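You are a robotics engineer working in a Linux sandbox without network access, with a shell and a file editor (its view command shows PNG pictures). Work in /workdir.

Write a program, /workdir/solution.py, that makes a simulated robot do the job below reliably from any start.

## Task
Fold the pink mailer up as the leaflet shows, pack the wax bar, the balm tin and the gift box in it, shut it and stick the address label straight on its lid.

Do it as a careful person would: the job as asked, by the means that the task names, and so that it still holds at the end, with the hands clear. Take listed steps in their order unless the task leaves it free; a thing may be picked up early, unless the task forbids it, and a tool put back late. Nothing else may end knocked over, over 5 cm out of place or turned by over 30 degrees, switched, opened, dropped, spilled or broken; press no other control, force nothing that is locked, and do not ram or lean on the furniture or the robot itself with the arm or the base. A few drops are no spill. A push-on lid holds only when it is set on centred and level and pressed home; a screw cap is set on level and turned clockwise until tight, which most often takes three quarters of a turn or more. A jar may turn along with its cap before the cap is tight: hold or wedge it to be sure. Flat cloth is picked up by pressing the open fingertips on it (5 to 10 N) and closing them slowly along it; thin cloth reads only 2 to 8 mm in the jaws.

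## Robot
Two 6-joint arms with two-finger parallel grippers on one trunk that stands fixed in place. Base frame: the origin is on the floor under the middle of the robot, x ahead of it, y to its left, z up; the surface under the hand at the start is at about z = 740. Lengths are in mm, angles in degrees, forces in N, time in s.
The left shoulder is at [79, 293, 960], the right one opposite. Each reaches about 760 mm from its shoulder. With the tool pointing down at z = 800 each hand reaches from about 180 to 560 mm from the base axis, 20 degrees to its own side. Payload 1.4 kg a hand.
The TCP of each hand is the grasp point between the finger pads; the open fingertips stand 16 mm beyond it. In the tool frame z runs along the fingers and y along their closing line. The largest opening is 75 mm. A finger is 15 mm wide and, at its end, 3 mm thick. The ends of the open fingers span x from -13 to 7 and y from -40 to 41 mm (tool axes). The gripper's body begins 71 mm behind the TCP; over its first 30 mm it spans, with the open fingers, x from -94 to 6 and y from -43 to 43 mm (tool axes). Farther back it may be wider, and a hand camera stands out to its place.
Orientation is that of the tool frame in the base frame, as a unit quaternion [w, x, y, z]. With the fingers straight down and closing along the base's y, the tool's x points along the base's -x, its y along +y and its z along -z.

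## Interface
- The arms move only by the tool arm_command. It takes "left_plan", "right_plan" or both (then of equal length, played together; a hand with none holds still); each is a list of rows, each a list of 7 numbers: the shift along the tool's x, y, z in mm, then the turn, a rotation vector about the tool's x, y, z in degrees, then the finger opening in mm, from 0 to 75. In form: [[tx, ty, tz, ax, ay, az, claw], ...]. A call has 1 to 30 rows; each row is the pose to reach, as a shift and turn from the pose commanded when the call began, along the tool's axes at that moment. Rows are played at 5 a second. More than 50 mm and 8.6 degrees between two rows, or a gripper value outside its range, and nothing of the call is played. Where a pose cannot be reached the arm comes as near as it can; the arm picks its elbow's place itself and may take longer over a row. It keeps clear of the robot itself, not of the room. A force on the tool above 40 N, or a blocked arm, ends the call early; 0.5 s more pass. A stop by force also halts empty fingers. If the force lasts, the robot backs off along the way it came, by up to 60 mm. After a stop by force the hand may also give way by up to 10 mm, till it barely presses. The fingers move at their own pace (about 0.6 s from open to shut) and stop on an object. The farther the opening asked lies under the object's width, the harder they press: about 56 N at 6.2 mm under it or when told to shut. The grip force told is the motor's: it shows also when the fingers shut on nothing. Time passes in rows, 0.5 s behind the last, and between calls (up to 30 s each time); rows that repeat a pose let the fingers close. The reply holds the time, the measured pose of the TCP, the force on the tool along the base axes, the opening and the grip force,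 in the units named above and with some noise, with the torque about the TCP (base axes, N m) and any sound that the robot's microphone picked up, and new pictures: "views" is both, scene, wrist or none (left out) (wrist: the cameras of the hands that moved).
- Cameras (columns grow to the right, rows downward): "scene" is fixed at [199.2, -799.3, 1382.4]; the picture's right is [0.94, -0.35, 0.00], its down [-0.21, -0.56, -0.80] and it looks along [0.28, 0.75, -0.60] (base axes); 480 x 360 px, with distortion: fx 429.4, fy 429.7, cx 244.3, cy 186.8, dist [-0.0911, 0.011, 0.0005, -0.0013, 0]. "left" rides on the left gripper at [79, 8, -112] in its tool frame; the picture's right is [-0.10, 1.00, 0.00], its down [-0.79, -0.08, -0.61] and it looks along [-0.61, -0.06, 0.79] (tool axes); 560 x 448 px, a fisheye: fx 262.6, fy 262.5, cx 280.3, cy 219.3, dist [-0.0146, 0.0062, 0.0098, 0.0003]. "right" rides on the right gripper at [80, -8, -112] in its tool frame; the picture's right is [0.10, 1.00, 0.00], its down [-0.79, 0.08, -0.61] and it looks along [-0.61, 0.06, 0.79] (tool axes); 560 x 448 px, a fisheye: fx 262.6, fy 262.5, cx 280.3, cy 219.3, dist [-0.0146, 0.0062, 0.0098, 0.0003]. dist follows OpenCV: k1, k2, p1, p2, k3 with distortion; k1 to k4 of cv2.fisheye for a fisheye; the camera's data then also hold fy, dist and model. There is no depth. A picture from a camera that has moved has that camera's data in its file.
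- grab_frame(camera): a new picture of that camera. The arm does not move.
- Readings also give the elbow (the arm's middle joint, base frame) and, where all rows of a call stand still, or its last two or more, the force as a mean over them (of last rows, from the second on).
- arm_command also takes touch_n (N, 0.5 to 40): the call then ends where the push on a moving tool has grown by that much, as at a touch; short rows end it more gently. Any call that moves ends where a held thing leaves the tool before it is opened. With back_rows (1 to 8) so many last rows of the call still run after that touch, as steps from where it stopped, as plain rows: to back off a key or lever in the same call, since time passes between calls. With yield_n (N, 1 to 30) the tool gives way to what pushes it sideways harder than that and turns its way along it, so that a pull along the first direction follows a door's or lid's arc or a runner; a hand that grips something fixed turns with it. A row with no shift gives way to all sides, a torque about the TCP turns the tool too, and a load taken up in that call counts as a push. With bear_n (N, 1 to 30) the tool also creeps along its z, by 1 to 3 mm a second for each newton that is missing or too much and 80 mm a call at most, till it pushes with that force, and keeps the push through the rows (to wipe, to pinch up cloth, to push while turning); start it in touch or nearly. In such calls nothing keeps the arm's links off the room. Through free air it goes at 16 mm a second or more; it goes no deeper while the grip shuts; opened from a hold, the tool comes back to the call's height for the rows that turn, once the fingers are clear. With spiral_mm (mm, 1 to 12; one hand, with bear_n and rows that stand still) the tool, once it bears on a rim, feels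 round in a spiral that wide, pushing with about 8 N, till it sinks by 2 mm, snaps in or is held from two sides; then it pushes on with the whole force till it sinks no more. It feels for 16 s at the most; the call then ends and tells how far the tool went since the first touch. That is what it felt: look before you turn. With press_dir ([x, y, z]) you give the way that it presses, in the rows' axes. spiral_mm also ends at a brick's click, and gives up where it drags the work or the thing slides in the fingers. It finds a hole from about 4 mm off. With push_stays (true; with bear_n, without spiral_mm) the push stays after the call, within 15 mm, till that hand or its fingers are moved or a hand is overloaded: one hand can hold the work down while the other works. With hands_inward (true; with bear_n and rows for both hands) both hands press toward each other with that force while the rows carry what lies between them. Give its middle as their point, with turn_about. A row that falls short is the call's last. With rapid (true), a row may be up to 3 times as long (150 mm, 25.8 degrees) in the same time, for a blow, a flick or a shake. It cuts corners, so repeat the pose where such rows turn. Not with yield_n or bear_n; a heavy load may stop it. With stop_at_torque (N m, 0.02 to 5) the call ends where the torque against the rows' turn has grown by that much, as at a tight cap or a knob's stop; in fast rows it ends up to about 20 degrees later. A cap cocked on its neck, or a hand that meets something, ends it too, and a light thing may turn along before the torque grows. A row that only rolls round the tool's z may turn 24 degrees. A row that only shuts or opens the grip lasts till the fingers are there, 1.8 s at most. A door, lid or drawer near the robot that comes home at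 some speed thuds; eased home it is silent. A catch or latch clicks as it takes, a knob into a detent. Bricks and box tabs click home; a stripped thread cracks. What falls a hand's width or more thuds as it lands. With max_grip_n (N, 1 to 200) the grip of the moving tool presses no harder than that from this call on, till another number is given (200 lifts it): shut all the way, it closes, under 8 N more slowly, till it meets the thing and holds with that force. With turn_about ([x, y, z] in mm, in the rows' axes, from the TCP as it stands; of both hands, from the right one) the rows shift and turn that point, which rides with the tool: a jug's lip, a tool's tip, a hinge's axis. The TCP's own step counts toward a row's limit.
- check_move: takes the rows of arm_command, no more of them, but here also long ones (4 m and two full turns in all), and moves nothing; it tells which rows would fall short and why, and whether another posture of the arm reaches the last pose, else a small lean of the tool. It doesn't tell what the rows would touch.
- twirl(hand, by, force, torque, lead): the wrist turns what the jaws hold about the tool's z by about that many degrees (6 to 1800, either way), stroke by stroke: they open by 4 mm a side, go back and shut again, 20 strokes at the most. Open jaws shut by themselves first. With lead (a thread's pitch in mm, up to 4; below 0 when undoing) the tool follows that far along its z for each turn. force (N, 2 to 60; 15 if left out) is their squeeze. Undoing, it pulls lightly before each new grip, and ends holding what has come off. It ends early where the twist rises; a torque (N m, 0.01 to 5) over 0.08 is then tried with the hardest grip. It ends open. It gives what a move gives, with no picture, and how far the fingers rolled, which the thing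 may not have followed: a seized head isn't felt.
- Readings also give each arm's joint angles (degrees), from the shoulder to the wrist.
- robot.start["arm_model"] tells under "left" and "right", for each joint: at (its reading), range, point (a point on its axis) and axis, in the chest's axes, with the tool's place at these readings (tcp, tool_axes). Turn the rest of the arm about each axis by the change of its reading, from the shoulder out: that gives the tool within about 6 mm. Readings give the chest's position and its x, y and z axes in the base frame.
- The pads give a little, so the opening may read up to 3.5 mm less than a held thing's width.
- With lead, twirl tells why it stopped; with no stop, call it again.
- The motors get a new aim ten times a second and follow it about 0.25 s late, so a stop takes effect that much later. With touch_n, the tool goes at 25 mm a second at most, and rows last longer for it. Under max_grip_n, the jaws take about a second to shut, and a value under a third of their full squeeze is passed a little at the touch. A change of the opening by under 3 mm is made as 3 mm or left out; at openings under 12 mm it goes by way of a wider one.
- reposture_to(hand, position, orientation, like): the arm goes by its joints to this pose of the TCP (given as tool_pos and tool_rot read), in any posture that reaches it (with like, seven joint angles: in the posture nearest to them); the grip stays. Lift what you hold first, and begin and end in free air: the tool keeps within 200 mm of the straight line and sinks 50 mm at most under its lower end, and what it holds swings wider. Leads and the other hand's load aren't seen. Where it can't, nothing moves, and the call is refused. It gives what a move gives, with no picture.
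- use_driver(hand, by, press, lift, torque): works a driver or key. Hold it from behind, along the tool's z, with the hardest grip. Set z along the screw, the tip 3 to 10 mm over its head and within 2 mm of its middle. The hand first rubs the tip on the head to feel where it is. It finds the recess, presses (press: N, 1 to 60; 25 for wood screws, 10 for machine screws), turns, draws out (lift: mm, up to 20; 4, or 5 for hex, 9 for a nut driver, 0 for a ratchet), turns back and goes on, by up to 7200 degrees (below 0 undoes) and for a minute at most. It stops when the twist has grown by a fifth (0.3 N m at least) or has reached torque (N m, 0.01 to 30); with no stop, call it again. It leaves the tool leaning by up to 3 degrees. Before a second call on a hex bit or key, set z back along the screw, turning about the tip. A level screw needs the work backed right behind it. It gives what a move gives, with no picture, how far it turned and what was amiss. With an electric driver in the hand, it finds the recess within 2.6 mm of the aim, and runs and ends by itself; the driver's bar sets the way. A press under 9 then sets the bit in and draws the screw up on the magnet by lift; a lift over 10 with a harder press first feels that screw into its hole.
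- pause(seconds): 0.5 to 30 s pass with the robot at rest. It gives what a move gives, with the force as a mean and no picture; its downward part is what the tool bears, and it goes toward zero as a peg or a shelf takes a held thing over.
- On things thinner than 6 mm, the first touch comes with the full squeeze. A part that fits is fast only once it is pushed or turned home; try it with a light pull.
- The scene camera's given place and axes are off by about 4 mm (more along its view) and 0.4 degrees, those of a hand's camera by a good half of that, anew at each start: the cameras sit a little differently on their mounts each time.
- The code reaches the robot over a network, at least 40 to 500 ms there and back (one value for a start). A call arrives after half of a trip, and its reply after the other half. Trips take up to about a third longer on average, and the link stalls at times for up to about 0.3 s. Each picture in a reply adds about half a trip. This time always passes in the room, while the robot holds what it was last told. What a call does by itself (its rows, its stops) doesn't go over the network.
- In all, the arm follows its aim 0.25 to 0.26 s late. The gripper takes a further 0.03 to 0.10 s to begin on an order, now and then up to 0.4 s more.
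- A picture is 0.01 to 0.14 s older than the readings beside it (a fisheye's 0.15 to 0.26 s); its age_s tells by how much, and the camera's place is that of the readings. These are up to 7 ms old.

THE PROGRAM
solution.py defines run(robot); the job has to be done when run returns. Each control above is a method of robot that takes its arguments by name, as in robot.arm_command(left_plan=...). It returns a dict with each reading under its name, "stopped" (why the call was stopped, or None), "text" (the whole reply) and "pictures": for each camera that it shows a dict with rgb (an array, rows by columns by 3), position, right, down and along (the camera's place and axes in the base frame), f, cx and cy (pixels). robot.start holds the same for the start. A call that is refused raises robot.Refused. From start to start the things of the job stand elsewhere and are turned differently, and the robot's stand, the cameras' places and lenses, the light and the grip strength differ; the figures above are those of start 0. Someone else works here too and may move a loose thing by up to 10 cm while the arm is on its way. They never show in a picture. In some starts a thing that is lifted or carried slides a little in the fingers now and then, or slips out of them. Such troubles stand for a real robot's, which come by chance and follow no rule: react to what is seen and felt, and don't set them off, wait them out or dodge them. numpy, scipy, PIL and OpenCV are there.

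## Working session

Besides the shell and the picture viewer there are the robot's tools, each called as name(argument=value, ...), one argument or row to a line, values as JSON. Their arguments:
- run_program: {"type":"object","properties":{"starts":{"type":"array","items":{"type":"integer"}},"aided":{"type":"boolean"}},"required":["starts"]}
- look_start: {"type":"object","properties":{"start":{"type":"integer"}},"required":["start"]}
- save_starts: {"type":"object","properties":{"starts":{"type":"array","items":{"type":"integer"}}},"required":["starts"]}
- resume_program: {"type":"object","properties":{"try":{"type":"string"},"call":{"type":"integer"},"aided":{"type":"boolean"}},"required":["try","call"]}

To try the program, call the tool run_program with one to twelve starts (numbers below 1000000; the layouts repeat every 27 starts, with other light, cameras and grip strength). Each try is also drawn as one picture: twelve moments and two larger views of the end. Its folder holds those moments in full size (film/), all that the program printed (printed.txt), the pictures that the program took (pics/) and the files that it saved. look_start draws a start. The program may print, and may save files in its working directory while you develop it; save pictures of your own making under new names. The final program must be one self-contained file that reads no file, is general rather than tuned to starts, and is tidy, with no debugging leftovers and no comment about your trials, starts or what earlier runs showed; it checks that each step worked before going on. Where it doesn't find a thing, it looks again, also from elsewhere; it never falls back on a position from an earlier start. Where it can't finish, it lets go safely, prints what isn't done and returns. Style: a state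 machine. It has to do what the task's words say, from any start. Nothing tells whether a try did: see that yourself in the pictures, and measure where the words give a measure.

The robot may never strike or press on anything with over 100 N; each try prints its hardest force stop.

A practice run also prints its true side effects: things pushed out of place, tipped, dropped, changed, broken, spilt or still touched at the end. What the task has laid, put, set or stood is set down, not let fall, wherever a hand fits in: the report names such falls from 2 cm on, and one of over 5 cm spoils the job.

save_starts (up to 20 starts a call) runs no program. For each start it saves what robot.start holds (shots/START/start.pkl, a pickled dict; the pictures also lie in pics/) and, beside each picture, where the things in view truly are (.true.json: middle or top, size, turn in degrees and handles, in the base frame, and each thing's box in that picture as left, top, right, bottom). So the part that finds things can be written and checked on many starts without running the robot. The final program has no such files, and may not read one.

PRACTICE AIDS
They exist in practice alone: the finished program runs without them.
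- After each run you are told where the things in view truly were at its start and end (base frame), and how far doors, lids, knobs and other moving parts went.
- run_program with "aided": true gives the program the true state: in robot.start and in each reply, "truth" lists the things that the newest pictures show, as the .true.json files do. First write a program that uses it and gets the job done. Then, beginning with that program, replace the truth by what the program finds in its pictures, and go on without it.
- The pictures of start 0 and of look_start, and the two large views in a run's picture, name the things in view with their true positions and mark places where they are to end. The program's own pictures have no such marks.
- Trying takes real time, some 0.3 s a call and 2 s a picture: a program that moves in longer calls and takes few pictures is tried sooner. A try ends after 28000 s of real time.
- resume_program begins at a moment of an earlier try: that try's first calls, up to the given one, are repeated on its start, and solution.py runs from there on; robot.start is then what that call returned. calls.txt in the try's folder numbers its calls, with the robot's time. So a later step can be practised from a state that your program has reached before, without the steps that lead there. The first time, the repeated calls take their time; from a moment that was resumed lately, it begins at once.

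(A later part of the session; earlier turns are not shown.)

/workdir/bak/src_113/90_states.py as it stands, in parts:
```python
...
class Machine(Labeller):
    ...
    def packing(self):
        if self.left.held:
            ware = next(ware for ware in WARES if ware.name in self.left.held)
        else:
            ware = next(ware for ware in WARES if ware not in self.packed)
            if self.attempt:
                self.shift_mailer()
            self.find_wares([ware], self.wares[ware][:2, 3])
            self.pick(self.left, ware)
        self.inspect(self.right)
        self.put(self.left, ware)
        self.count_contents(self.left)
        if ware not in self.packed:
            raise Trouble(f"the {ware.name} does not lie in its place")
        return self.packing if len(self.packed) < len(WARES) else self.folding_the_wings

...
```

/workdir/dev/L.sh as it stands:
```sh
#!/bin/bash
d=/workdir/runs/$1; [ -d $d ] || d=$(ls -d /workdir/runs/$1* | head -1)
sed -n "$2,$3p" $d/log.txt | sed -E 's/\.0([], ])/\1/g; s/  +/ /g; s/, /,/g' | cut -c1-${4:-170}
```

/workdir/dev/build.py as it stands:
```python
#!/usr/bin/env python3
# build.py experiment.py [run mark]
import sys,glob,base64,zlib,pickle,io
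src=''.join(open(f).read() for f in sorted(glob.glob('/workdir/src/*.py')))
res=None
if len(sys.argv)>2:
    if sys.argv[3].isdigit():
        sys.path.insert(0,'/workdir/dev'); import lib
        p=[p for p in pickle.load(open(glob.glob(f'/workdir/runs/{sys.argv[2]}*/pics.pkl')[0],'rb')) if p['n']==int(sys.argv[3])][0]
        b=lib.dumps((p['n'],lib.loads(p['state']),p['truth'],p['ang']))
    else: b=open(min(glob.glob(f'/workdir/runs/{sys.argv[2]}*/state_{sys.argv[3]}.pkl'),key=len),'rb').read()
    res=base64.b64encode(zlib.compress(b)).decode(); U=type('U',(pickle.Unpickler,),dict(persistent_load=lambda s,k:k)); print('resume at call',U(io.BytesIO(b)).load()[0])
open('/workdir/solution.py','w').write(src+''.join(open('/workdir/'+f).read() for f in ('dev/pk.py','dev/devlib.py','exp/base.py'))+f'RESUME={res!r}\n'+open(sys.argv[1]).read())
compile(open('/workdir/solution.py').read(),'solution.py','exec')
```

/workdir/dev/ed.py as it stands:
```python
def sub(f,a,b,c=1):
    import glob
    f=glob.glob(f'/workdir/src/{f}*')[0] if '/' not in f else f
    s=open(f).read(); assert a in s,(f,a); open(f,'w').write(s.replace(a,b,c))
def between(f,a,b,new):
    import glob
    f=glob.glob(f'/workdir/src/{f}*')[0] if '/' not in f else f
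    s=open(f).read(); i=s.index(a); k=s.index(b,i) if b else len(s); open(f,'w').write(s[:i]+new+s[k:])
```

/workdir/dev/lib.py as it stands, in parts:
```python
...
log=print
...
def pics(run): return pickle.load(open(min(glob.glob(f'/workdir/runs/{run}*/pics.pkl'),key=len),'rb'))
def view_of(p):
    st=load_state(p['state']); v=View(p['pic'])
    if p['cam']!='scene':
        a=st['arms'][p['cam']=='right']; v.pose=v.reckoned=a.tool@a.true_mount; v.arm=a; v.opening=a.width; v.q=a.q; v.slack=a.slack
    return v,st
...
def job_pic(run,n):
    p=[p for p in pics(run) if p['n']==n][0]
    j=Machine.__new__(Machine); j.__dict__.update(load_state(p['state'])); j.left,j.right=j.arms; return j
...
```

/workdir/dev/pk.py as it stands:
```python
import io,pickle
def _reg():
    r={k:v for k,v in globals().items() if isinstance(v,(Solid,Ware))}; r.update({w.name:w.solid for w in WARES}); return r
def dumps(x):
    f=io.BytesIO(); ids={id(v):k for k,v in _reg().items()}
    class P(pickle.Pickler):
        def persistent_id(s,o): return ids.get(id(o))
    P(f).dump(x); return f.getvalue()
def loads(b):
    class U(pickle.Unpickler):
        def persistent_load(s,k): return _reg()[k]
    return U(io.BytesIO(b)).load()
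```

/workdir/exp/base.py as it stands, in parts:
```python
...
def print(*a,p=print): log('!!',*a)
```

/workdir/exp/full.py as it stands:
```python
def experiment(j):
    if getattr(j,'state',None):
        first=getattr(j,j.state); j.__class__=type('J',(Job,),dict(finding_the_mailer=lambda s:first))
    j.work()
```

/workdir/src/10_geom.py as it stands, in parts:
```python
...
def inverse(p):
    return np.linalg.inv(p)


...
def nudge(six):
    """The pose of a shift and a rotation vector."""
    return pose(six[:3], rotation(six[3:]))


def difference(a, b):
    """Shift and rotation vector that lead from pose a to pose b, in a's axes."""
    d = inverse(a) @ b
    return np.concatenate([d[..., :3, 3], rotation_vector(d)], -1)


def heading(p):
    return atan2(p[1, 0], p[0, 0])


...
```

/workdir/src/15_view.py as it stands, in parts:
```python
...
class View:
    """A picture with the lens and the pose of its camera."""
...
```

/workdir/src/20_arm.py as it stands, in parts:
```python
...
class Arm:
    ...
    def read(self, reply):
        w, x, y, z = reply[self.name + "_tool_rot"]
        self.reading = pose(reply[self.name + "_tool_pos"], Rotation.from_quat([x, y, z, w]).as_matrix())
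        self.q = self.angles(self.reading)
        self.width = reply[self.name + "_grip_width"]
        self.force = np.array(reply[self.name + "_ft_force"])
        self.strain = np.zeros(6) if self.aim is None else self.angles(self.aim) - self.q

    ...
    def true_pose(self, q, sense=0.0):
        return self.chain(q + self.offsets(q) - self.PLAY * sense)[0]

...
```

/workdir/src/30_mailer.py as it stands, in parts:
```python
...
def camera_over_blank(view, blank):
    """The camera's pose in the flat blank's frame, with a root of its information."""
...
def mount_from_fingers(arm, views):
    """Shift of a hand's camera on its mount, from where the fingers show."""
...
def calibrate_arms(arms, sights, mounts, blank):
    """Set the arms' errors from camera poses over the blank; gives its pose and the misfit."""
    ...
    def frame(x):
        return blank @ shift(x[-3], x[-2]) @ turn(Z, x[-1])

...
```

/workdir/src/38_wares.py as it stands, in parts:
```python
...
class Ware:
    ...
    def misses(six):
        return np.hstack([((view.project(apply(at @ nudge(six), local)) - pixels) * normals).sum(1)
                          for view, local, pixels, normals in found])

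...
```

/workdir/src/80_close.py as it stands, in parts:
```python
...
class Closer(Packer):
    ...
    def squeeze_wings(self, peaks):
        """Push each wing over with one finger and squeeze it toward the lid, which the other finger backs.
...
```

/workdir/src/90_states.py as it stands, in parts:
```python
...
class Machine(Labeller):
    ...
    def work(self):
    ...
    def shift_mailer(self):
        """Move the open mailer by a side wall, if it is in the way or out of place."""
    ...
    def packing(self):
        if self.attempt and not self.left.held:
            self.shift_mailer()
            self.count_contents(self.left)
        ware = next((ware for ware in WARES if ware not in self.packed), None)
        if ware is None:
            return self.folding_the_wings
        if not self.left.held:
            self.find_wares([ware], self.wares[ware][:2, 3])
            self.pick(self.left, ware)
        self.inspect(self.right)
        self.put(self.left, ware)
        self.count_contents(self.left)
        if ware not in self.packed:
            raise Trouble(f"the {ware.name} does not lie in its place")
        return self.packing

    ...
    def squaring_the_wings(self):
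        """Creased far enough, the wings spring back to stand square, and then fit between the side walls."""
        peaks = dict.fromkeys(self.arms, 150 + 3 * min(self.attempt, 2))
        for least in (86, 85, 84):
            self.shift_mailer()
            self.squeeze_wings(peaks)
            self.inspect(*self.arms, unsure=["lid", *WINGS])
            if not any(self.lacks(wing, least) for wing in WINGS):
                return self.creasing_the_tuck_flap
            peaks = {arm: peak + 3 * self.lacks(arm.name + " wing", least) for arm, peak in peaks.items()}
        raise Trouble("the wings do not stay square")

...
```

```bash
cd /workdir && cat > /tmp/ed1.py <<'E'
exec(open('dev/ed.py').read())
sub('90','''            self.shift_mailer()
            self.squeeze_wings(peaks)
''','''            self.squeeze_wings(peaks)
''')
sub('90','''        peaks = dict.fromkeys(self.arms, 150''','''        if self.attempt:
            self.shift_mailer()
        peaks = dict.fromkeys(self.arms, 150''')
E
python3 /tmp/ed1.py; python3 - <<'E'
import re,glob
s=''.join(open(f).read() for f in sorted(glob.glob('/workdir/src/*.py')))
for n in ('camera_over_blank','calibrate_arms','settle'):
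    print(re.search(r'^def %s\(.*?\n\n\n'%n,s+'\n\n\n',re.S|re.M)[0].rstrip())
E
grep -h "^calibrated" runs/1[345]*/log.txt | awk '{printf "%s/%s ",$2,$3}'
```

```text
def camera_over_blank(view, blank):
    """The camera's pose in the flat blank's frame, with a root of its information."""
    for reach in (36, 24, 12, 5, 3):
        points, along, outward = placed(blank, BLANK_EDGE)
        pixels, normals, found = pink_edges(view, points, along, outward, reach)
        local = apply(inverse(view.pose), points[found])

        def misses(six):
            return ((view.lens(apply(inverse(nudge(six)), local)) - pixels[found]) * normals[found]).sum(1)

        six, information = settle(misses, np.zeros(6), 0, [4, 4, 4, 1.5, 1.5, 1.5], reach / 5)
        view.pose = view.pose @ nudge(six)
    if np.sum(np.abs(misses(six)) < 0.7) < 90:
        return None
    covariance = np.linalg.inv(information) + np.diag([0.4] * 3 + [0.1] * 3)**2
    return inverse(blank) @ view.pose, np.linalg.cholesky(np.linalg.inv(covariance)).T
def calibrate_arms(arms, sights, mounts, blank):
    """Set the arms' errors from camera poses over the blank; gives its pose and the misfit."""
    mean = np.r_[Arm.ERROR_MEAN, Arm.ERROR_MEAN, 0, 0, 0]
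    spread = np.r_[Arm.ERROR_SPREAD, Arm.ERROR_SPREAD, 50, 50, 20]
    columns = {arm: [np.array(column) for column in zip(*[(view.q, view.slack, *fit) for view, *fit in sights if view.arm is arm])]
               for arm in arms}

    def frame(x):
        return blank @ shift(x[-3], x[-2]) @ turn(Z, x[-1])

    def misses(x):
        parts = []
        for arm, arm.errors in zip(arms, x[:-3].reshape(2, -1)):
            q, slack, cameras, roots = columns[arm]
            wide = difference(frame(x) @ cameras, arm.true_pose(q, slack) @ arm.true_mount)
            ahead = hand_pose((300, arm.side * 300, 880))       # here the fingertips are read truly
            parts += [(arm.errors[15:18] - mounts[arm]) / 0.5, (roots @ wide[..., None]).ravel(),
                      (arm.true_pose(arm.angles(ahead)) - ahead)[:3, 3] / (1, 2, 1.5)]
        return np.hstack(parts)

    fit = least_squares(lambda z: np.r_[misses(mean + spread * z), z], 0 * mean, loss="soft_l1", f_scale=4, max_nfev=15, ftol=1e-3)
    x = mean + spread * fit.x
    return frame(x), np.sqrt(np.mean(misses(x)**2))

# ---------------------------------------------------------------- keeping clear

class Solid:
    """A convex body: the planes of its faces, and points along its edges."""

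    def __init__(self, corners, spacing=6.0):
        hull = ConvexHull(np.asarray(corners, float))
        self.corners = hull.points[hull.vertices]
        self.planes = np.unique(hull.equations.round(5), axis=0)
        on = np.abs(self.corners @ self.planes[:, :3].T + self.planes[:, 3]) < 0.02
        self.points = np.vstack([np.linspace(a, b, 2 + int(np.linalg.norm(b - a) / spacing))
                                 for (a, on_a), (b, on_b) in itertools.combinations(zip(self.corners, on), 2)
                                 if np.sum(on_a & on_b) > 1])
        self.middle = (self.corners.min(0) + self.corners.max(0)) / 2
        self.radius = np.linalg.norm(self.corners - self.middle, axis=1).max()

    def depth(self, points):
        """About how far points lie outside; below zero they are inside."""
        return (points @ self.planes[:, :3].T + self.planes[:, 3]).max(-1)
def settle(residuals, start, mean, spread, scale, rounds=3):
    """Robust least squares with a prior; gives the values and their information."""
    x = np.array(start, float)
    prior = 1 / np.asarray(spread, float)**2
    for _ in range(rounds):
        e = residuals(x)
        slopes = np.stack([(residuals(x + d) - e) / 0.01 for d in np.eye(len(x)) * 0.01], 1)
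        weighted = slopes.T / (1 + (e / scale)**2)
        information = weighted @ slopes + np.diag(prior)
        x -= np.linalg.solve(information, weighted @ e + prior * (x - mean))
    return x, information
18/1.08 18/1.2 18/1.18 18/1.2 18/0.97 18/0.82 17/1.01 17/1.15 18/0.93 18/0.98 18/0.88 18/1.25 18/1.13 18/1.09 18/1.1 18/1.02 18/1.26 18/1.22 15/1.03 14/0.82 15/1.02 18/1.04 18/1.0 18/0.93 16/0.9 17/0.88 17/0.84 18/0.98 18/0.88 18/1.05 18/1.21 18/0.83 18/0.9 18/0.9 18/0.89 18/1.22 18/0.97 18/0.88 18/1.07 18/1.27 18/1.33 18/0.95 18/1.13 18/0.9 18/0.87 18/0.9 18/0.89 18/1.37 18/0.98 18/0.89 18/1.08 17/1.0 18/1.21 18/1.13 18/1.2 18/0.86 18/0.99 18/0.99 18/0.89 18/1.0 18/1.13 18/1.24 18/0.84 18/0.92 18/1.24 18/1.13 17/0.97 18/1.12 18/1.11 18/0.93 18/3.56 18/3.26 18/0.93 18/1.02 
```

```bash
cd /workdir && cat > /tmp/ed1.py <<'E'
exec(open('dev/ed.py').read())
sub('30','''    return frame(x), np.sqrt(np.mean(misses(x)**2))''','''    misfit = np.sqrt(np.mean(misses(x)**2))
    strays = [np.linalg.norm(root @ difference(frame(x) @ camera, view.arm.true_pose(view.q, view.slack) @ view.arm.true_mount))
              for view, camera, root in sights]
    log('   strays', np.round(sorted(strays)[-4:]), misfit)
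    if max(strays) > 14 and len(sights) > 14:       # that picture was matched wrongly
        return calibrate_arms(arms, [sight for sight, stray in zip(sights, strays) if stray < max(strays)], mounts, blank)
    return frame(x), misfit''')
E
python3 /tmp/ed1.py; cat > /tmp/e.py <<'E'
exec(open('/workdir/dev/lib.py').read())
for run in ('151_start3044','151_start3031'):
    P=[p for p in pics(run) if p['n']<=44]; j=job_pic(run,P[4]['n']); views={a:[] for a in j.arms}
    for p in P[3:21]:
        v,st=view_of(p); a=st['arms'][p['cam']=='right']; v.told_mount=inverse(a.reading)@View(p['pic']).pose; v.arm=j.arms[p['cam']=='right']; views[v.arm].append(v)
    mounts,fits={},[]
    for arm,seen in views.items():
        fits += [(view, *fit) for view in seen if (fit := camera_over_blank(view, j.box))]
        arm.mount = arm.mount @ nudge(np.mean([difference(arm.mount, view.told_mount) for view in seen], 0))
        mounts[arm] = mount_from_fingers(arm, seen)
    b,m=calibrate_arms(j.arms,fits,mounts,j.box); print(run,len(fits),b[:3,3],heading(b),m)
E
python3 /tmp/e.py
```

```text
   strays [ 3.  3.  3. 37.] 3.556828794356363
   strays [3. 3. 3. 3.] 0.9150536835905403
151_start3044 18 [387.   70.7 740. ] -1.8008912773394328 0.9150536835905403
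   strays [4. 4. 4. 4.] 1.2381860613495086
151_start3031 18 [448.6 -65.3 740. ] 15.668222738043859 1.2381860613495086
```

```bash
cd /workdir && cat > exp/x.py <<'E'
def experiment(j):
    first=getattr(j,j.state); j.__class__=type('J',(Job,),dict(finding_the_mailer=lambda s:first,raising_the_left_side=lambda s:None))
    j.work()
E
python3 dev/build.py exp/x.py 151_start3034 folding_the_right_ears
```

```text
resume at call 97
```

resume_program(
  try="151_start3034",
  call=97,
  aided=true,
)

```text
start 3034: the program ran to its end; ended at 404 s after 77 calls; force stops 0; side effects: order box is still touched; order box back is still touched; picture: runs/153_start3034/film.png
truly, at the start (base frame, mm): pink mailer middle [384.0, -99.0, 741.0], turned -93.0 degrees; wax bar middle [452.0, 234.0, 753.0], turned -87.0 degrees; pink mailer inside top [388.0, -99.0, 743.0], turned -93.0 degrees; balm tin middle [364.0, 225.0, 753.0], turned -76.0 degrees; gift box middle [539.0, 242.0, 753.0], turned -80.0 degrees; address label middle [437.0, -414.0, 815.0], turned -97.0 degrees; pink mailer right front ear middle [291.0, -209.0, 741.0], turned to -0.0 degrees (shut 90.0, open 0.0); pink mailer front wall middle [296.0, -94.0, 741.0], turned to 0.0 degrees (shut 90.0, open 0.0); pink mailer right outer wall middle [378.0, -225.0, 741.0], turned to -0.0 degrees (shut 90.0, open 0.0); pink mailer right wall top middle [376.0, -260.0, 741.0], turned to 0.0 degrees (shut 90.0, open 0.0); pink mailer right inner wall middle [374.0, -296.0, 741.0], turned to 0.0 degrees (shut 90.0, open 0.0); pink mailer left inner wall middle [394.0, 98.0, 741.0], turned to 0.0 degrees (shut 90.0, open 0.0); pink mailer left front ear middle [303.0, 21.0, 741.0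], turned to -0.0 degrees (shut 90.0, open 0.0); pink mailer left wall top middle [393.0, 63.0, 741.0], turned to 0.0 degrees (shut 90.0, open 0.0); pink mailer right back ear middle [466.0, -218.0, 741.0], turned to 0.0 degrees (shut 90.0, open 0.0); pink mailer back wall middle [473.0, -104.0, 741.0], turned to -0.0 degrees (shut 90.0, open 0.0)
truly, at the end (base frame, mm): pink mailer middle [422.0, -82.0, 741.0], turned -83.0 degrees; wax bar middle [452.0, 234.0, 753.0], turned -87.0 degrees; pink mailer inside top [426.0, -82.0, 743.0], turned -83.0 degrees; balm tin middle [364.0, 225.0, 753.0], turned -76.0 degrees; gift box middle [539.0, 242.0, 753.0], turned -80.0 degrees; address label middle [437.0, -414.0, 815.0], turned -97.0 degrees; pink mailer back wall middle [511.0, -71.0, 741.0], turned to -0.0 degrees (shut 90.0, open 0.0); pink mailer right back ear middle [522.0, -168.0, 766.0], turned to 73.0 degrees (shut 90.0, open 0.0); pink mailer right outer wall middle [438.0, -207.0, 742.0], turned to 0.0 degrees (shut 90.0, open 0.0); pink mailer right front ear middle [392.0, -179.0, 779.0], turned to 84.9 degrees (shut 90.0, open 0.0); pink mailer front wall middle [356.0, -91.0, 772.0], turned to 71.6 degrees (shut 90.0, open 0.0); pink mailer right wall top middle [443.0, -243.0, 742.0], turned to 0.1 degrees (shut 90.0, open 0.0); pink mailer lid middle [597.0, -60.0, 742.0], turned to 0.2 degrees (shut 90.0, open 0.0); pink mailer right lid wing middle [611.0, -165.0, 742.0], turned to 0.0 degrees (shut 90.0, open 0.0); pink mailer left back ear middle [497.0, 25.0, 766.0], turned to 74.3 degrees (shut 90.0, open 0.0); pink mailer right inner wall middle [448.0, -278.0, 742.0], turned to -0.0 degrees (shut 90.0, open 0.0)
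truly, parts that move: pink mailer right front ear turns from 90 (shut) to 0 (open) degrees: -0 at the start, -18.3 to 145.5 on the way, 84.9 at the end; pink mailer front wall turns from 90 (shut) to 0 (open) degrees: 0 at the start, 0 to 85 on the way, 71.6 at the end; pink mailer right outer wall turns from 90 (shut) to 0 (open) degrees: -0 at the start, -0 to -0 on the way, 0 at the end; pink mailer right wall top turns from 90 (shut) to 0 (open) degrees: 0 at the start, 0 to 0.1 on the way, 0.1 at the end; pink mailer right inner wall turns from 90 (shut) to 0 (open) degrees: 0 at the start, 0 to 0 on the way, -0 at the end; pink mailer left inner wall turns from 90 (shut) to 0 (open) degrees: 0 at the start, 0 to 0 on the way, -0 at the end; pink mailer left front ear turns from 90 (shut) to 0 (open) degrees: -0 at the start, -18.3 to 153.3 on the way, 90 at the end; pink mailer left wall top turns from 90 (shut) to 0 (open) degrees: 0 at the start, 0 to 0.1 on the way, 0.1 at the end
```

```bash
cd /workdir && python3 dev/build.py exp/x.py 148_start1020 folding_the_left_ears
```

```text
resume at call 174
```

resume_program(
  try="148_start1020",
  call=174,
  aided=true,
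)

```text
start 1020: the program ran to its end; ended at 519 s after 34 calls; force stops 0; side effects: order box is still touched; order box back is still touched; picture: runs/154_start1020/film.png
truly, at the start (base frame, mm): pink mailer middle [406.0, -129.0, 741.0], turned -68.0 degrees; wax bar middle [484.0, 183.0, 753.0], turned -118.0 degrees; pink mailer inside top [410.0, -127.0, 743.0], turned -68.0 degrees; balm tin middle [405.0, 221.0, 753.0], turned -107.0 degrees; gift box middle [563.0, 145.0, 753.0], turned -111.0 degrees; address label middle [448.0, -442.0, 815.0], turned -113.0 degrees; pink mailer front wall middle [324.0, -162.0, 741.0], turned to 0.0 degrees (shut 90.0, open 0.0); pink mailer right front ear middle [369.0, -268.0, 741.0], turned to -0.0 degrees (shut 90.0, open 0.0); pink mailer right outer wall middle [454.0, -245.0, 741.0], turned to -0.0 degrees (shut 90.0, open 0.0); pink mailer right wall top middle [468.0, -278.0, 741.0], turned to 0.0 degrees (shut 90.0, open 0.0); pink mailer left front ear middle [281.0, -56.0, 741.0], turned to -0.0 degrees (shut 90.0, open 0.0); pink mailer right inner wall middle [481.0, -311.0, 741.0], turned to 0.0 degrees (shut 90.0, open 0.0); pink mailer back wall middle [488.0, -95.0, 741.0], turned to -0.0 degrees (shut 90.0, open 0.0); pink mailer left outer wall middle [358.0, -12.0, 741.0], turned to -0.0 degrees (shut 90.0, open 0.0); pink mailer right back ear middle [531.0, -201.0, 741.0], turned to 0.0 degrees (shut 90.0, open 0.0); pink mailer left wall top middle [344.0, 21.0, 741.0], turned to 0.0 degrees (shut 90.0, open 0.0)
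truly, at the end (base frame, mm): pink mailer middle [419.0, -119.0, 741.0], turned -80.0 degrees; wax bar middle [484.0, 183.0, 753.0], turned -118.0 degrees; pink mailer inside top [423.0, -118.0, 743.0], turned -80.0 degrees; balm tin middle [405.0, 221.0, 753.0], turned -107.0 degrees; gift box middle [563.0, 145.0, 753.0], turned -111.0 degrees; address label middle [448.0, -442.0, 815.0], turned -113.0 degrees; pink mailer back wall middle [507.0, -104.0, 741.0], turned to -0.0 degrees (shut 90.0, open 0.0); pink mailer right back ear middle [521.0, -199.0, 766.0], turned to 74.6 degrees (shut 90.0, open 0.0); pink mailer right outer wall middle [440.0, -243.0, 742.0], turned to 0.0 degrees (shut 90.0, open 0.0); pink mailer right front ear middle [391.0, -217.0, 779.0], turned to 83.9 degrees (shut 90.0, open 0.0); pink mailer front wall middle [352.0, -130.0, 772.0], turned to 70.0 degrees (shut 90.0, open 0.0); pink mailer right wall top middle [446.0, -278.0, 742.0], turned to 0.1 degrees (shut 90.0, open 0.0); pink mailer lid middle [593.0, -89.0, 742.0], turned to 0.0 degrees (shut 90.0, open 0.0); pink mailer right lid wing middle [611.0, -194.0, 742.0], turned to 0.1 degrees (shut 90.0, open 0.0); pink mailer left back ear middle [489.0, -9.0, 766.0], turned to 75.5 degrees (shut 90.0, open 0.0); pink mailer right inner wall middle [452.0, -313.0, 742.0], turned to -0.0 degrees (shut 90.0, open 0.0)
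truly, parts that move: pink mailer front wall turns from 90 (shut) to 0 (open) degrees: 0 at the start, 0 to 74.4 on the way, 70 at the end; pink mailer right front ear turns from 90 (shut) to 0 (open) degrees: -0 at the start, -0 to 83.9 on the way, 83.9 at the end; pink mailer right outer wall turns from 90 (shut) to 0 (open) degrees: -0 at the start, -0 to -0 on the way, 0 at the end; pink mailer right wall top turns from 90 (shut) to 0 (open) degrees: 0 at the start, 0 to 0.1 on the way, 0.1 at the end; pink mailer left front ear turns from 90 (shut) to 0 (open) degrees: -0 at the start, -12.5 to 150.2 on the way, 88 at the end; pink mailer right inner wall turns from 90 (shut) to 0 (open) degrees: 0 at the start, 0 to 0 on the way, -0 at the end; pink mailer back wall turns from 90 (shut) to 0 (open) degrees: -0 at the start, -0 to -0 on the way, -0 at the end; pink mailer left outer wall turns from 90 (shut) to 0 (open) degrees: -0 at the start, -0 to -0 on the way, 0 at the end
```

```bash
cd /workdir && cp bak/final_149.py solution.py; for r in 153 154; do dev/L.sh $r 1 40 170 | grep -E -A2 "fold_front|swept|Trouble"; done
```

```text
 fold_front_ear (10,50) []
[106] swept [425,-83,741] 2 0 front=79.4 LFE=-18 RFE=144 | l (47,31,3) (-4,-2,-5) F(1,1,24) w60 r (-30,-50,34) (-5,3,1) F(3,1,0) w24
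[112] seen (425,-83,2) [0.2 0.9 0. ] sh1.00 front=78/78 RFE=86/85
[115] seen (425,-82,2) [1. 1.6 0.5] sh1.00 
--
 fold_front_ear (30,50) [(7,'knuckles','o knuckles',8),(8,'finger -1','front',1),(11,'joint',5,1)]
[152] swept [422,-82,741] 7 0 front=70.4 LFE=153 | l (-37,49,37) (-7,-4,-1) F(0,2,1) w24 r (48,-34,8) (-4,0,1) F(-3,1,29) w59
[158] seen (422,-84,7) [-0.1 -0.2 0. ] sh1.00 front=71/72 LFE=92/90
[161] seen (422,-85,7) [ 0.5 -1. -0.2] sh1.00 
 fold_front_ear (30,40) [(8,'finger -1','front',1),(9,'knuckles','o knuckles',8)]
[186] swept [419,-119,741] 10 0 front=68.3 LFE=150 RFE=84 RBE=75 | l (-39,49,39) (-6,-5,-1) F(0,4,0) w23 r (48,-33,6) (-4,1,-1) F(-2,-1,29) w59
[192] seen (419,-119,10) [ 0.6 -0.3 0. ] sh0.99 front=70/70 LFE=92/88
[195] seen (419,-120,10) [ 0.8 -1.6 0. ] sh0.99 
```

```bash
cd /workdir && python3 dev/build.py exp/full.py
```

```text
(no output)
```

run_program(
  starts=[3051,3052,3056,3060,3061,3063,3064,3066,3069,3072,3073,3076],
  aided=true,
)

```text
start 3051: the program ran to its end; ended at 1350 s after 567 calls; force stops 0; side effects: none; picture: runs/155_start3051/film.png
truly, at the start (base frame, mm): pink mailer middle [362.0, -96.0, 741.0], turned -73.0 degrees; wax bar middle [435.0, 245.0, 753.0], turned -79.0 degrees; pink mailer inside top [366.0, -95.0, 743.0], turned -73.0 degrees; balm tin middle [350.0, 224.0, 753.0], turned -68.0 degrees; gift box middle [521.0, 266.0, 753.0], turned -72.0 degrees; address label middle [431.0, -420.0, 815.0], turned -54.0 degrees; pink mailer right front ear middle [313.0, -232.0, 741.0], turned to -0.0 degrees (shut 90.0, open 0.0); pink mailer right outer wall middle [400.0, -216.0, 741.0], turned to -0.0 degrees (shut 90.0, open 0.0); pink mailer right wall top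 middle [410.0, -251.0, 741.0], turned to 0.0 degrees (shut 90.0, open 0.0); pink mailer front wall middle [277.0, -123.0, 741.0], turned to 0.0 degrees (shut 90.0, open 0.0); pink mailer left inner wall middle [303.0, 92.0, 741.0], turned to 0.0 degrees (shut 90.0, open 0.0); order tray middle [435.0, 245.0, 744.0], turned -76.0 degrees; pink mailer right inner wall middle [421.0, -284.0, 741.0], turned to 0.0 degrees (shut 90.0, open 0.0); pink mailer left wall top middle [313.0, 58.0, 741.0], turned to 0.0 degrees (shut 90.0, open 0.0); pink mailer right back ear middle [480.0, -180.0, 741.0], turned to 0.0 degrees (shut 90.0, open 0.0); pink mailer back wall middle [447.0, -70.0, 741.0], turned to -0.0 degrees (shut 90.0, open 0.0)
truly, at the end (base frame, mm): address label middle [425.0, -65.0, 806.0], turned -88.0 degrees; pink mailer right wall top middle [426.0, -132.0, 807.0], turned to 90.0 degrees (shut 90.0, open 0.0); pink mailer left wall top middle [418.0, 48.0, 807.0], turned to 89.8 degrees (shut 90.0, open 0.0); pink mailer right lid wing middle [426.0, -124.0, 780.0], turned to 89.7 degrees (shut 90.0, open 0.0); pink mailer right outer wall middle [426.0, -135.0, 774.0], turned to 89.6 degrees (shut 90.0, open 0.0); pink mailer left outer wall middle [418.0, 52.0, 774.0], turned to 89.6 degrees (shut 90.0, open 0.0); pink mailer left lid wing middle [420.0, 40.0, 780.0], turned to 90.4 degrees (shut 90.0, open 0.0); pink mailer right inner wall middle [425.0, -128.0, 775.0], turned to 89.3 degrees (shut 90.0, open 0.0); pink mailer left inner wall middle [419.0, 44.0, 775.0], turned to 89.5 degrees (shut 90.0, open 0.0); pink mailer lid middle [422.0, -42.0, 804.0], turned to 91.3 degrees (shut 90.0, open 0.0); pink mailer front wall middle [365.0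, -44.0, 774.0], turned to 89.3 degrees (shut 90.0, open 0.0); order tray middle [435.0, 245.0, 744.0], turned -76.0 degrees; label feeder middle [461.0, -397.0, 777.0], turned -54.0 degrees
truly, parts that move: pink mailer right front ear turns from 90 (shut) to 0 (open) degrees: -0 at the start, -27.7 to 142 on the way, 89.5 at the end; pink mailer right outer wall turns from 90 (shut) to 0 (open) degrees: -0 at the start, -0 to 95.4 on the way, 89.6 at the end; pink mailer right wall top turns from 90 (shut) to 0 (open) degrees: 0 at the start, 0 to 98.7 on the way, 90 at the end; pink mailer front wall turns from 90 (shut) to 0 (open) degrees: 0 at the start, 0 to 146.5 on the way, 89.3 at the end; pink mailer left inner wall turns from 90 (shut) to 0 (open) degrees: 0 at the start, 0 to 106.3 on the way, 89.5 at the end; pink mailer right inner wall turns from 90 (shut) to 0 (open) degrees: 0 at the start, 0 to 108.7 on the way, 89.3 at the end; pink mailer left wall top turns from 90 (shut) to 0 (open) degrees: 0 at the start, 0 to 98.6 on the way, 89.8 at the end; pink mailer right back ear turns from 90 (shut) to 0 (open) degrees: 0 at the start, 0 to 145.7 on the way, 89.5 at the end

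start 3052: the program ran to its end; ended at 1264 s after 528 calls; force stops 1, the hardest at 44 N; side effects: none; picture: runs/155_start3052/film.png
truly, at the start (base frame, mm): pink mailer middle [430.0, -45.0, 741.0], turned -74.0 degrees; wax bar middle [477.0, 277.0, 753.0], turned -96.0 degrees; pink mailer inside top [434.0, -44.0, 743.0], turned -74.0 degrees; balm tin middle [389.0, 282.0, 753.0], turned -85.0 degrees; gift box middle [565.0, 272.0, 753.0], turned -89.0 degrees; address label middle [472.0, -365.0, 815.0], turned -92.0 degrees; label feeder middle [510.0, -366.0, 777.0], turned -92.0 degrees; pink mailer right inner wall middle [483.0, -235.0, 741.0], turned to 0.0 degrees (shut 90.0, open 0.0); orange t-shirt middle [661.0, -569.0, 770.0], its own corners (two of the hem, then the upper outer ends) [[673.0, -601.0, 749.0], [679.0, -575.0, 741.0], [748.0, -511.0, 741.0], [562.0, -596.0, 742.0]], the middle of its top edge [645.0, -526.0, 742.0], 22% lying open; pink mailer right front ear middle [377.0, -180.0, 741.0], turned to -0.0 degrees (shut 90.0, open 0.0); pink mailer right wall top middle [474.0, -201.0, 741.0], turned to 0.0 degrees (shut 90.0, open 0.0); order tray middle [477.0, 277.0, 744.0], turned -93.0 degrees; pink mailer right outer wall middle [464.0, -167.0, 741.0], turned to -0.0 degrees (shut 90.0, open 0.0)
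truly, at the end (base frame, mm): address label middle [412.0, -46.0, 806.0], turned -91.0 degrees; pink mailer left wall top middle [413.0, 68.0, 806.0], turned to 91.0 degrees (shut 90.0, open 0.0); pink mailer right wall top middle [408.0, -112.0, 807.0], turned to 89.5 degrees (shut 90.0, open 0.0); pink mailer left lid wing middle [414.0, 60.0, 780.0], turned to 89.1 degrees (shut 90.0, open 0.0); pink mailer left outer wall middle [413.0, 71.0, 774.0], turned to 89.6 degrees (shut 90.0, open 0.0); pink mailer right lid wing middle [410.0, -105.0, 780.0], turned to 89.1 degrees (shut 90.0, open 0.0); pink mailer right outer wall middle [408.0, -116.0, 774.0], turned to 89.6 degrees (shut 90.0, open 0.0); pink mailer left inner wall middle [412.0, 64.0, 774.0], turned to 88.4 degrees (shut 90.0, open 0.0); pink mailer right inner wall middle [408.0, -109.0, 775.0], turned to 89.8 degrees (shut 90.0, open 0.0); pink mailer lid middle [411.0, -22.0, 804.0], turned to 91.3 degrees (shut 90.0, open 0.0); pink mailer front wall middle [354.0, -21.0, 774.0], turned to 89.3 degrees (shut 90.0, open 0.0); order tray middle [477.0, 277.0, 744.0], turned -93.0 degrees; label feeder middle [510.0, -366.0, 777.0], turned -92.0 degrees
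truly, parts that move: pink mailer right inner wall turns from 90 (shut) to 0 (open) degrees: 0 at the start, 0 to 99.3 on the way, 89.8 at the end; pink mailer right front ear turns from 90 (shut) to 0 (open) degrees: -0 at the start, -27.9 to 141.2 on the way, 89.5 at the end; pink mailer right wall top turns from 90 (shut) to 0 (open) degrees: 0 at the start, 0 to 98.4 on the way, 89.5 at the end; pink mailer right outer wall turns from 90 (shut) to 0 (open) degrees: -0 at the start, -0 to 95.2 on the way, 89.6 at the end; pink mailer front wall turns from 90 (shut) to 0 (open) degrees: 0 at the start, 0 to 146.9 on the way, 89.3 at the end; pink mailer left front ear turns from 90 (shut) to 0 (open) degrees: -0 at the start, -27.9 to 146.7 on the way, 89.5 at the end; pink mailer right back ear turns from 90 (shut) to 0 (open) degrees: 0 at the start, 0 to 144.8 on the way, 89.5 at the end; pink mailer back wall turns from 90 (shut) to 0 (open) degrees: -0 at the start, -0 to 91.2 on the way, 91.1 at the end

start 3056: the program ran to its end; ended at 1381 s after 525 calls; force stops 2, the hardest at 41 N; side effects: none; picture: runs/155_start3056/film.png
truly, at the start (base frame, mm): pink mailer middle [426.0, -121.0, 741.0], turned -109.0 degrees; wax bar middle [521.0, 218.0, 753.0], turned -119.0 degrees; pink mailer inside top [430.0, -123.0, 743.0], turned -109.0 degrees; balm tin middle [442.0, 256.0, 753.0], turned -108.0 degrees; gift box middle [601.0, 180.0, 753.0], turned -112.0 degrees; address label middle [473.0, -466.0, 815.0], turned -75.0 degrees; label feeder middle [510.0, -456.0, 777.0], turned -75.0 degrees; pink mailer right inner wall middle [363.0, -308.0, 741.0], turned to 0.0 degrees (shut 90.0, open 0.0); pink mailer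 right wall top middle [375.0, -275.0, 741.0], turned to 0.0 degrees (shut 90.0, open 0.0); pink mailer right outer wall middle [386.0, -241.0, 741.0], turned to -0.0 degrees (shut 90.0, open 0.0); pink mailer right back ear middle [473.0, -258.0, 741.0], turned to 0.0 degrees (shut 90.0, open 0.0); order tray middle [521.0, 218.0, 744.0], turned -116.0 degrees; pink mailer right front ear middle [306.0, -203.0, 741.0], turned to -0.0 degrees (shut 90.0, open 0.0); orange t-shirt middle [661.0, -669.0, 770.0], its own corners (two of the hem, then the upper outer ends) [[673.0, -701.0, 749.0], [679.0, -675.0, 741.0], [748.0, -611.0, 741.0], [562.0, -696.0, 742.0]], the middle of its top edge [645.0, -626.0, 742.0], 22% lying open; pink mailer right lid wing middle [560.0, -278.0, 741.0], turned to 0.0 degrees (shut 90.0, open 0.0)
truly, at the end (base frame, mm): address label middle [447.0, -34.0, 806.0], turned -75.0 degrees; pink mailer right wall top middle [457.0, -100.0, 807.0], turned to 90.1 degrees (shut 90.0, open 0.0); pink mailer left wall top middle [411.0, 75.0, 807.0], turned to 88.2 degrees (shut 90.0, open 0.0); pink mailer right lid wing middle [456.0, -92.0, 780.0], turned to 89.1 degrees (shut 90.0, open 0.0); pink mailer right outer wall middle [458.0, -103.0, 774.0], turned to 89.6 degrees (shut 90.0, open 0.0); pink mailer left lid wing middle [414.0, 68.0, 780.0], turned to 89.1 degrees (shut 90.0, open 0.0); pink mailer left outer wall middle [410.0, 78.0, 774.0], turned to 89.6 degrees (shut 90.0, open 0.0); pink mailer right inner wall middle [456.0, -96.0, 775.0], turned to 89.3 degrees (shut 90.0, open 0.0); pink mailer left inner wall middle [412.0, 71.0, 775.0], turned to 91.2 degrees (shut 90.0, open 0.0); pink mailer lid middle [434.0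, -12.0, 804.0], turned to 91.4 degrees (shut 90.0, open 0.0); pink mailer front wall middle [379.0, -27.0, 774.0], turned to 89.4 degrees (shut 90.0, open 0.0); pink mailer back wall middle [488.0, 2.0, 774.0], turned to 91.0 degrees (shut 90.0, open 0.0); order tray middle [521.0, 218.0, 744.0], turned -116.0 degrees; label feeder middle [510.0, -457.0, 777.0], turned -75.0 degrees; mailer leaflet middle [868.0, -148.0, 873.0], turned -103.0 degrees
truly, parts that move: pink mailer right inner wall turns from 90 (shut) to 0 (open) degrees: 0 at the start, 0 to 109 on the way, 89.3 at the end; pink mailer right wall top turns from 90 (shut) to 0 (open) degrees: 0 at the start, 0 to 98.4 on the way, 90.1 at the end; pink mailer right outer wall turns from 90 (shut) to 0 (open) degrees: -0 at the start, -0 to 95.4 on the way, 89.6 at the end; pink mailer right back ear turns from 90 (shut) to 0 (open) degrees: 0 at the start, 0 to 144.4 on the way, 89.5 at the end; pink mailer right front ear turns from 90 (shut) to 0 (open) degrees: -0 at the start, -27.9 to 142.1 on the way, 89.5 at the end; pink mailer right lid wing turns from 90 (shut) to 0 (open) degrees: 0 at the start, -1 to 150 on the way, 89.1 at the end; pink mailer left front ear turns from 90 (shut) to 0 (open) degrees: -0 at the start, -27.9 to 154.4 on the way, 89.5 at the end; pink mailer left inner wall turns from 90 (shut) to 0 (open) degrees: 0 at the start, 0 to 107.3 on the way, 91.2 at the end

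start 3060: the program ran to its end; ended at 1400 s after 571 calls; force stops 0; side effects: none; picture: runs/155_start3060/film.png
truly, at the start (base frame, mm): pink mailer middle [339.0, 42.0, 741.0], turned -107.0 degrees; wax bar middle [400.0, 388.0, 753.0], turned -87.0 degrees; pink mailer inside top [342.0, 41.0, 743.0], turned -107.0 degrees; balm tin middle [313.0, 378.0, 753.0], turned -76.0 degrees; gift box middle [488.0, 397.0, 753.0], turned -80.0 degrees; address label middle [394.0, -275.0, 815.0], turned -64.0 degrees; pink mailer front wall middle [254.0, 68.0, 741.0], turned to 0.0 degrees (shut 90.0, open 0.0); order tray middle [400.0, 388.0, 744.0], turned -84.0 degrees; pink mailer right front ear middle [222.0, -43.0, 741.0], turned to -0.0 degrees (shut 90.0, open 0.0); pink mailer right outer wall middle [302.0, -78.0, 741.0], turned to -0.0 degrees (shut 90.0, open 0.0); pink mailer right wall top middle [292.0, -113.0, 741.0], turned to 0.0 degrees (shut 90.0, open 0.0); pink mailer left inner wall middle [395.0, 231.0, 741.0], turned to 0.0 degrees (shut 90.0, open 0.0); pink mailer back wall middle [424.0, 17.0, 741.0], turned to -0.0 degrees (shut 90.0, open 0.0); pink mailer left front ear middle [288.0, 178.0, 741.0], turned to -0.0 degrees (shut 90.0, open 0.0); pink mailer left wall top middle [385.0, 197.0, 741.0], turned to 0.0 degrees (shut 90.0, open 0.0); pink mailer right inner wall middle [282.0, -147.0, 741.0], turned to 0.0 degrees (shut 90.0, open 0.0)
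truly, at the end (base frame, mm): wax bar middle [470.0, 76.0, 752.0], turned 4.0 degrees; address label middle [394.0, -275.0, 815.0], turned -64.0 degrees; pink mailer left wall top middle [482.0, 167.0, 807.0], turned to 89.4 degrees (shut 90.0, open 0.0); pink mailer right wall top middle [493.0, -13.0, 806.0], turned to 93.7 degrees (shut 90.0, open 0.0); pink mailer left lid wing middle [481.0, 159.0, 790.0], turned to 88.9 degrees (shut 90.0, open 0.0); pink mailer right lid wing middle [492.0, -5.0, 790.0], turned to 88.9 degrees (shut 90.0, open 0.0); pink mailer left outer wall middle [482.0, 170.0, 774.0], turned to 89.6 degrees (shut 90.0, open 0.0); label feeder middle [428.0, -259.0, 777.0], turned -64.0 degrees; pink mailer right outer wall middle [493.0, -16.0, 774.0], turned to 89.6 degrees (shut 90.0, open 0.0); order tray middle [400.0, 388.0, 744.0], turned -84.0 degrees; pink mailer lid middle [490.0, 77.0, 814.0], turned to 82.7 degrees (shut 90.0, open 0.0); pink mailer tuck flap middle [435.0, 74.0, 792.0], turned to 95.7 degrees (shut 90.0, open 0.0); pink mailer front wall middle [431.0, 73.0, 774.0], turned to 89.2 degrees (shut 90.0, open 0.0); mailer leaflet middle [788.0, 33.0, 873.0], turned -100.0 degrees; orange t-shirt middle [561.0, -469.0, 770.0], its own corners (two of the hem, then the upper outer ends) [[573.0, -501.0, 749.0], [579.0, -475.0, 741.0], [648.0, -411.0, 741.0], [462.0, -496.0, 742.0]], the middle of its top edge [545.0, -426.0, 742.0], 22% lying open
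truly, parts that move: pink mailer front wall turns from 90 (shut) to 0 (open) degrees: 0 at the start, 0 to 147.1 on the way, 89.2 at the end; pink mailer right front ear turns from 90 (shut) to 0 (open) degrees: -0 at the start, -27.9 to 142.1 on the way, 89.5 at the end; pink mailer right outer wall turns from 90 (shut) to 0 (open) degrees: -0 at the start, -0 to 95.3 on the way, 89.6 at the end; pink mailer right wall top turns from 90 (shut) to 0 (open) degrees: 0 at the start, 0 to 98.3 on the way, 93.7 at the end; pink mailer left inner wall turns from 90 (shut) to 0 (open) degrees: 0 at the start, 0 to 109.4 on the way, 90 at the end; pink mailer back wall turns from 90 (shut) to 0 (open) degrees: -0 at the start, -0.2 to 91.2 on the way, 89.7 at the end; pink mailer left front ear turns from 90 (shut) to 0 (open) degrees: -0 at the start, -27.9 to 149.2 on the way, 89.5 at the end; pink mailer left wall top turns from 90 (shut) to 0 (open) degrees: 0 at the start, 0 to 98.3 on the way, 89.4 at the end

start 3061: the program ran to its end; ended at 1341 s after 595 calls; force stops 0; side effects: none; picture: runs/155_start3061/film.png
truly, at the start (base frame, mm): pink mailer middle [384.0, -99.0, 741.0], turned -93.0 degrees; wax bar middle [452.0, 234.0, 753.0], turned -87.0 degrees; pink mailer inside top [388.0, -99.0, 743.0], turned -93.0 degrees; balm tin middle [364.0, 225.0, 753.0], turned -76.0 degrees; gift box middle [539.0, 242.0, 753.0], turned -80.0 degrees; address label middle [437.0, -414.0, 815.0], turned -97.0 degrees; pink mailer front wall middle [296.0, -94.0, 741.0], turned to 0.0 degrees (shut 90.0, open 0.0); pink mailer left front ear middle [303.0, 21.0, 741.0], turned to -0.0 degrees (shut 90.0, open 0.0); pink mailer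 right front ear middle [291.0, -209.0, 741.0], turned to -0.0 degrees (shut 90.0, open 0.0); pink mailer left outer wall middle [391.0, 27.0, 741.0], turned to -0.0 degrees (shut 90.0, open 0.0); pink mailer right outer wall middle [378.0, -225.0, 741.0], turned to -0.0 degrees (shut 90.0, open 0.0); pink mailer left inner wall middle [394.0, 98.0, 741.0], turned to 0.0 degrees (shut 90.0, open 0.0); pink mailer back wall middle [473.0, -104.0, 741.0], turned to -0.0 degrees (shut 90.0, open 0.0); pink mailer left wall top middle [393.0, 63.0, 741.0], turned to 0.0 degrees (shut 90.0, open 0.0); pink mailer right wall top middle [376.0, -260.0, 741.0], turned to 0.0 degrees (shut 90.0, open 0.0); pink mailer left back ear middle [478.0, 11.0, 741.0], turned to 0.0 degrees (shut 90.0, open 0.0)
truly, at the end (base frame, mm): wax bar middle [421.0, -12.0, 752.0], turned -1.0 degrees; address label middle [437.0, -414.0, 815.0], turned -97.0 degrees; pink mailer left wall top middle [439.0, 77.0, 807.0], turned to 90.4 degrees (shut 90.0, open 0.0); pink mailer right wall top middle [436.0, -104.0, 807.0], turned to 89.6 degrees (shut 90.0, open 0.0); pink mailer left lid wing middle [437.0, 69.0, 794.0], turned to 88.9 degrees (shut 90.0, open 0.0); pink mailer right lid wing middle [434.0, -96.0, 794.0], turned to 88.8 degrees (shut 90.0, open 0.0); pink mailer left outer wall middle [439.0, 80.0, 774.0], turned to 89.6 degrees (shut 90.0, open 0.0); pink mailer right outer wall middle [436.0, -107.0, 774.0], turned to 89.6 degrees (shut 90.0, open 0.0); order tray middle [452.0, 234.0, 744.0], turned -84.0 degrees; pink mailer lid middle [441.0, -14.0, 818.0], turned to 78.9 degrees (shut 90.0, open 0.0); pink mailer tuck flap middle [385.0, -13.0, 800.0], turned to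 98.2 degrees (shut 90.0, open 0.0); label feeder middle [475.0, -418.0, 777.0], turned -97.0 degrees; pink mailer front wall middle [380.0, -13.0, 774.0], turned to 89.3 degrees (shut 90.0, open 0.0)
truly, parts that move: pink mailer front wall turns from 90 (shut) to 0 (open) degrees: 0 at the start, 0 to 149.9 on the way, 89.3 at the end; pink mailer left front ear turns from 90 (shut) to 0 (open) degrees: -0 at the start, -39.1 to 150.8 on the way, 89.5 at the end; pink mailer right front ear turns from 90 (shut) to 0 (open) degrees: -0 at the start, -39.1 to 144.1 on the way, 89.5 at the end; pink mailer left outer wall turns from 90 (shut) to 0 (open) degrees: -0 at the start, -0.1 to 95.3 on the way, 89.6 at the end; pink mailer right outer wall turns from 90 (shut) to 0 (open) degrees: -0 at the start, -0 to 95.1 on the way, 89.6 at the end; pink mailer left inner wall turns from 90 (shut) to 0 (open) degrees: 0 at the start, 0 to 102.5 on the way, 89 at the end; pink mailer back wall turns from 90 (shut) to 0 (open) degrees: -0 at the start, -0 to 91.2 on the way, 89.5 at the end; pink mailer left wall top turns from 90 (shut) to 0 (open) degrees: 0 at the start, 0 to 98.7 on the way, 90.4 at the end

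start 3063: the program ran to its end; ended at 1487 s after 520 calls; force stops 0; side effects: none; picture: runs/155_start3063/film.png
truly, at the start (base frame, mm): pink mailer middle [387.0, -116.0, 741.0], turned -66.0 degrees; wax bar middle [465.0, 270.0, 753.0], turned -109.0 degrees; pink mailer inside top [390.0, -114.0, 743.0], turned -66.0 degrees; balm tin middle [380.0, 294.0, 753.0], turned -98.0 degrees; gift box middle [550.0, 246.0, 753.0], turned -102.0 degrees; address label middle [467.0, -447.0, 815.0], turned -81.0 degrees; label feeder middle [504.0, -441.0, 777.0], turned -81.0 degrees; pink mailer right front ear middle [354.0, -257.0, 741.0], turned to -0.0 degrees (shut 90.0, open 0.0); pink mailer right inner wall middle [468.0, -295.0, 741.0], turned to 0.0 degrees (shut 90.0, open 0.0); order tray middle [465.0, 270.0, 744.0], turned -106.0 degrees; pink mailer right wall top middle [454.0, -263.0, 741.0], turned to 0.0 degrees (shut 90.0, open 0.0); pink mailer right outer wall middle [439.0, -231.0, 741.0], turned to -0.0 degrees (shut 90.0, open 0.0); pink mailer front wall middle [306.0, -153.0, 741.0], turned to 0.0 degrees (shut 90.0, open 0.0); orange t-shirt middle [611.0, -619.0, 770.0], its own corners (two of the hem, then the upper outer ends) [[623.0, -651.0, 749.0], [630.0, -625.0, 741.0], [698.0, -561.0, 741.0], [512.0, -646.0, 742.0]], the middle of its top edge [595.0, -575.0, 742.0], 22% lying open; pink mailer right back ear middle [514.0, -185.0, 741.0], turned to 0.0 degrees (shut 90.0, open 0.0)
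truly, at the end (base frame, mm): address label middle [430.0, -37.0, 806.0], turned -91.0 degrees; pink mailer left wall top middle [426.0, 79.0, 806.0], turned to 90.7 degrees (shut 90.0, open 0.0); pink mailer right wall top middle [427.0, -102.0, 807.0], turned to 88.7 degrees (shut 90.0, open 0.0); pink mailer left lid wing middle [427.0, 71.0, 780.0], turned to 89.1 degrees (shut 90.0, open 0.0); pink mailer left outer wall middle [426.0, 82.0, 774.0], turned to 89.6 degrees (shut 90.0, open 0.0); pink mailer right lid wing middle [428.0, -94.0, 780.0], turned to 89.1 degrees (shut 90.0, open 0.0); pink mailer right outer wall middle [427.0, -105.0, 774.0], turned to 89.6 degrees (shut 90.0, open 0.0); pink mailer left inner wall middle [426.0, 75.0, 774.0], turned to 88.7 degrees (shut 90.0, open 0.0); pink mailer right inner wall middle [427.0, -98.0, 775.0], turned to 90.6 degrees (shut 90.0, open 0.0); pink mailer lid middle [427.0, -11.0, 804.0], turned to 91.3 degrees (shut 90.0, open 0.0); pink mailer front wall middle [369.0, -12.0, 774.0], turned to 89.3 degrees (shut 90.0, open 0.0); order tray middle [465.0, 270.0, 744.0], turned -106.0 degrees; label feeder middle [504.0, -441.0, 777.0], turned -81.0 degrees; mailer leaflet middle [806.0, -114.0, 873.0], turned -86.0 degrees
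truly, parts that move: pink mailer right front ear turns from 90 (shut) to 0 (open) degrees: -0 at the start, -27.9 to 144.5 on the way, 89.5 at the end; pink mailer right inner wall turns from 90 (shut) to 0 (open) degrees: 0 at the start, 0 to 105.6 on the way, 90.6 at the end; pink mailer right wall top turns from 90 (shut) to 0 (open) degrees: 0 at the start, 0 to 99.4 on the way, 88.7 at the end; pink mailer right outer wall turns from 90 (shut) to 0 (open) degrees: -0 at the start, -0 to 96.1 on the way, 89.6 at the end; pink mailer front wall turns from 90 (shut) to 0 (open) degrees: 0 at the start, 0 to 147.1 on the way, 89.3 at the end; pink mailer right back ear turns from 90 (shut) to 0 (open) degrees: 0 at the start, 0 to 143.5 on the way, 89.5 at the end; pink mailer left front ear turns from 90 (shut) to 0 (open) degrees: -0 at the start, -27.9 to 150.3 on the way, 89.5 at the end; pink mailer left outer wall turns from 90 (shut) to 0 (open) degrees: -0 at the start, -0 to 95 on the way, 89.6 at the end

start 3064: the program ran to its end; ended at 1397 s after 549 calls; force stops 0; side effects: none; picture: runs/155_start3064/film.png
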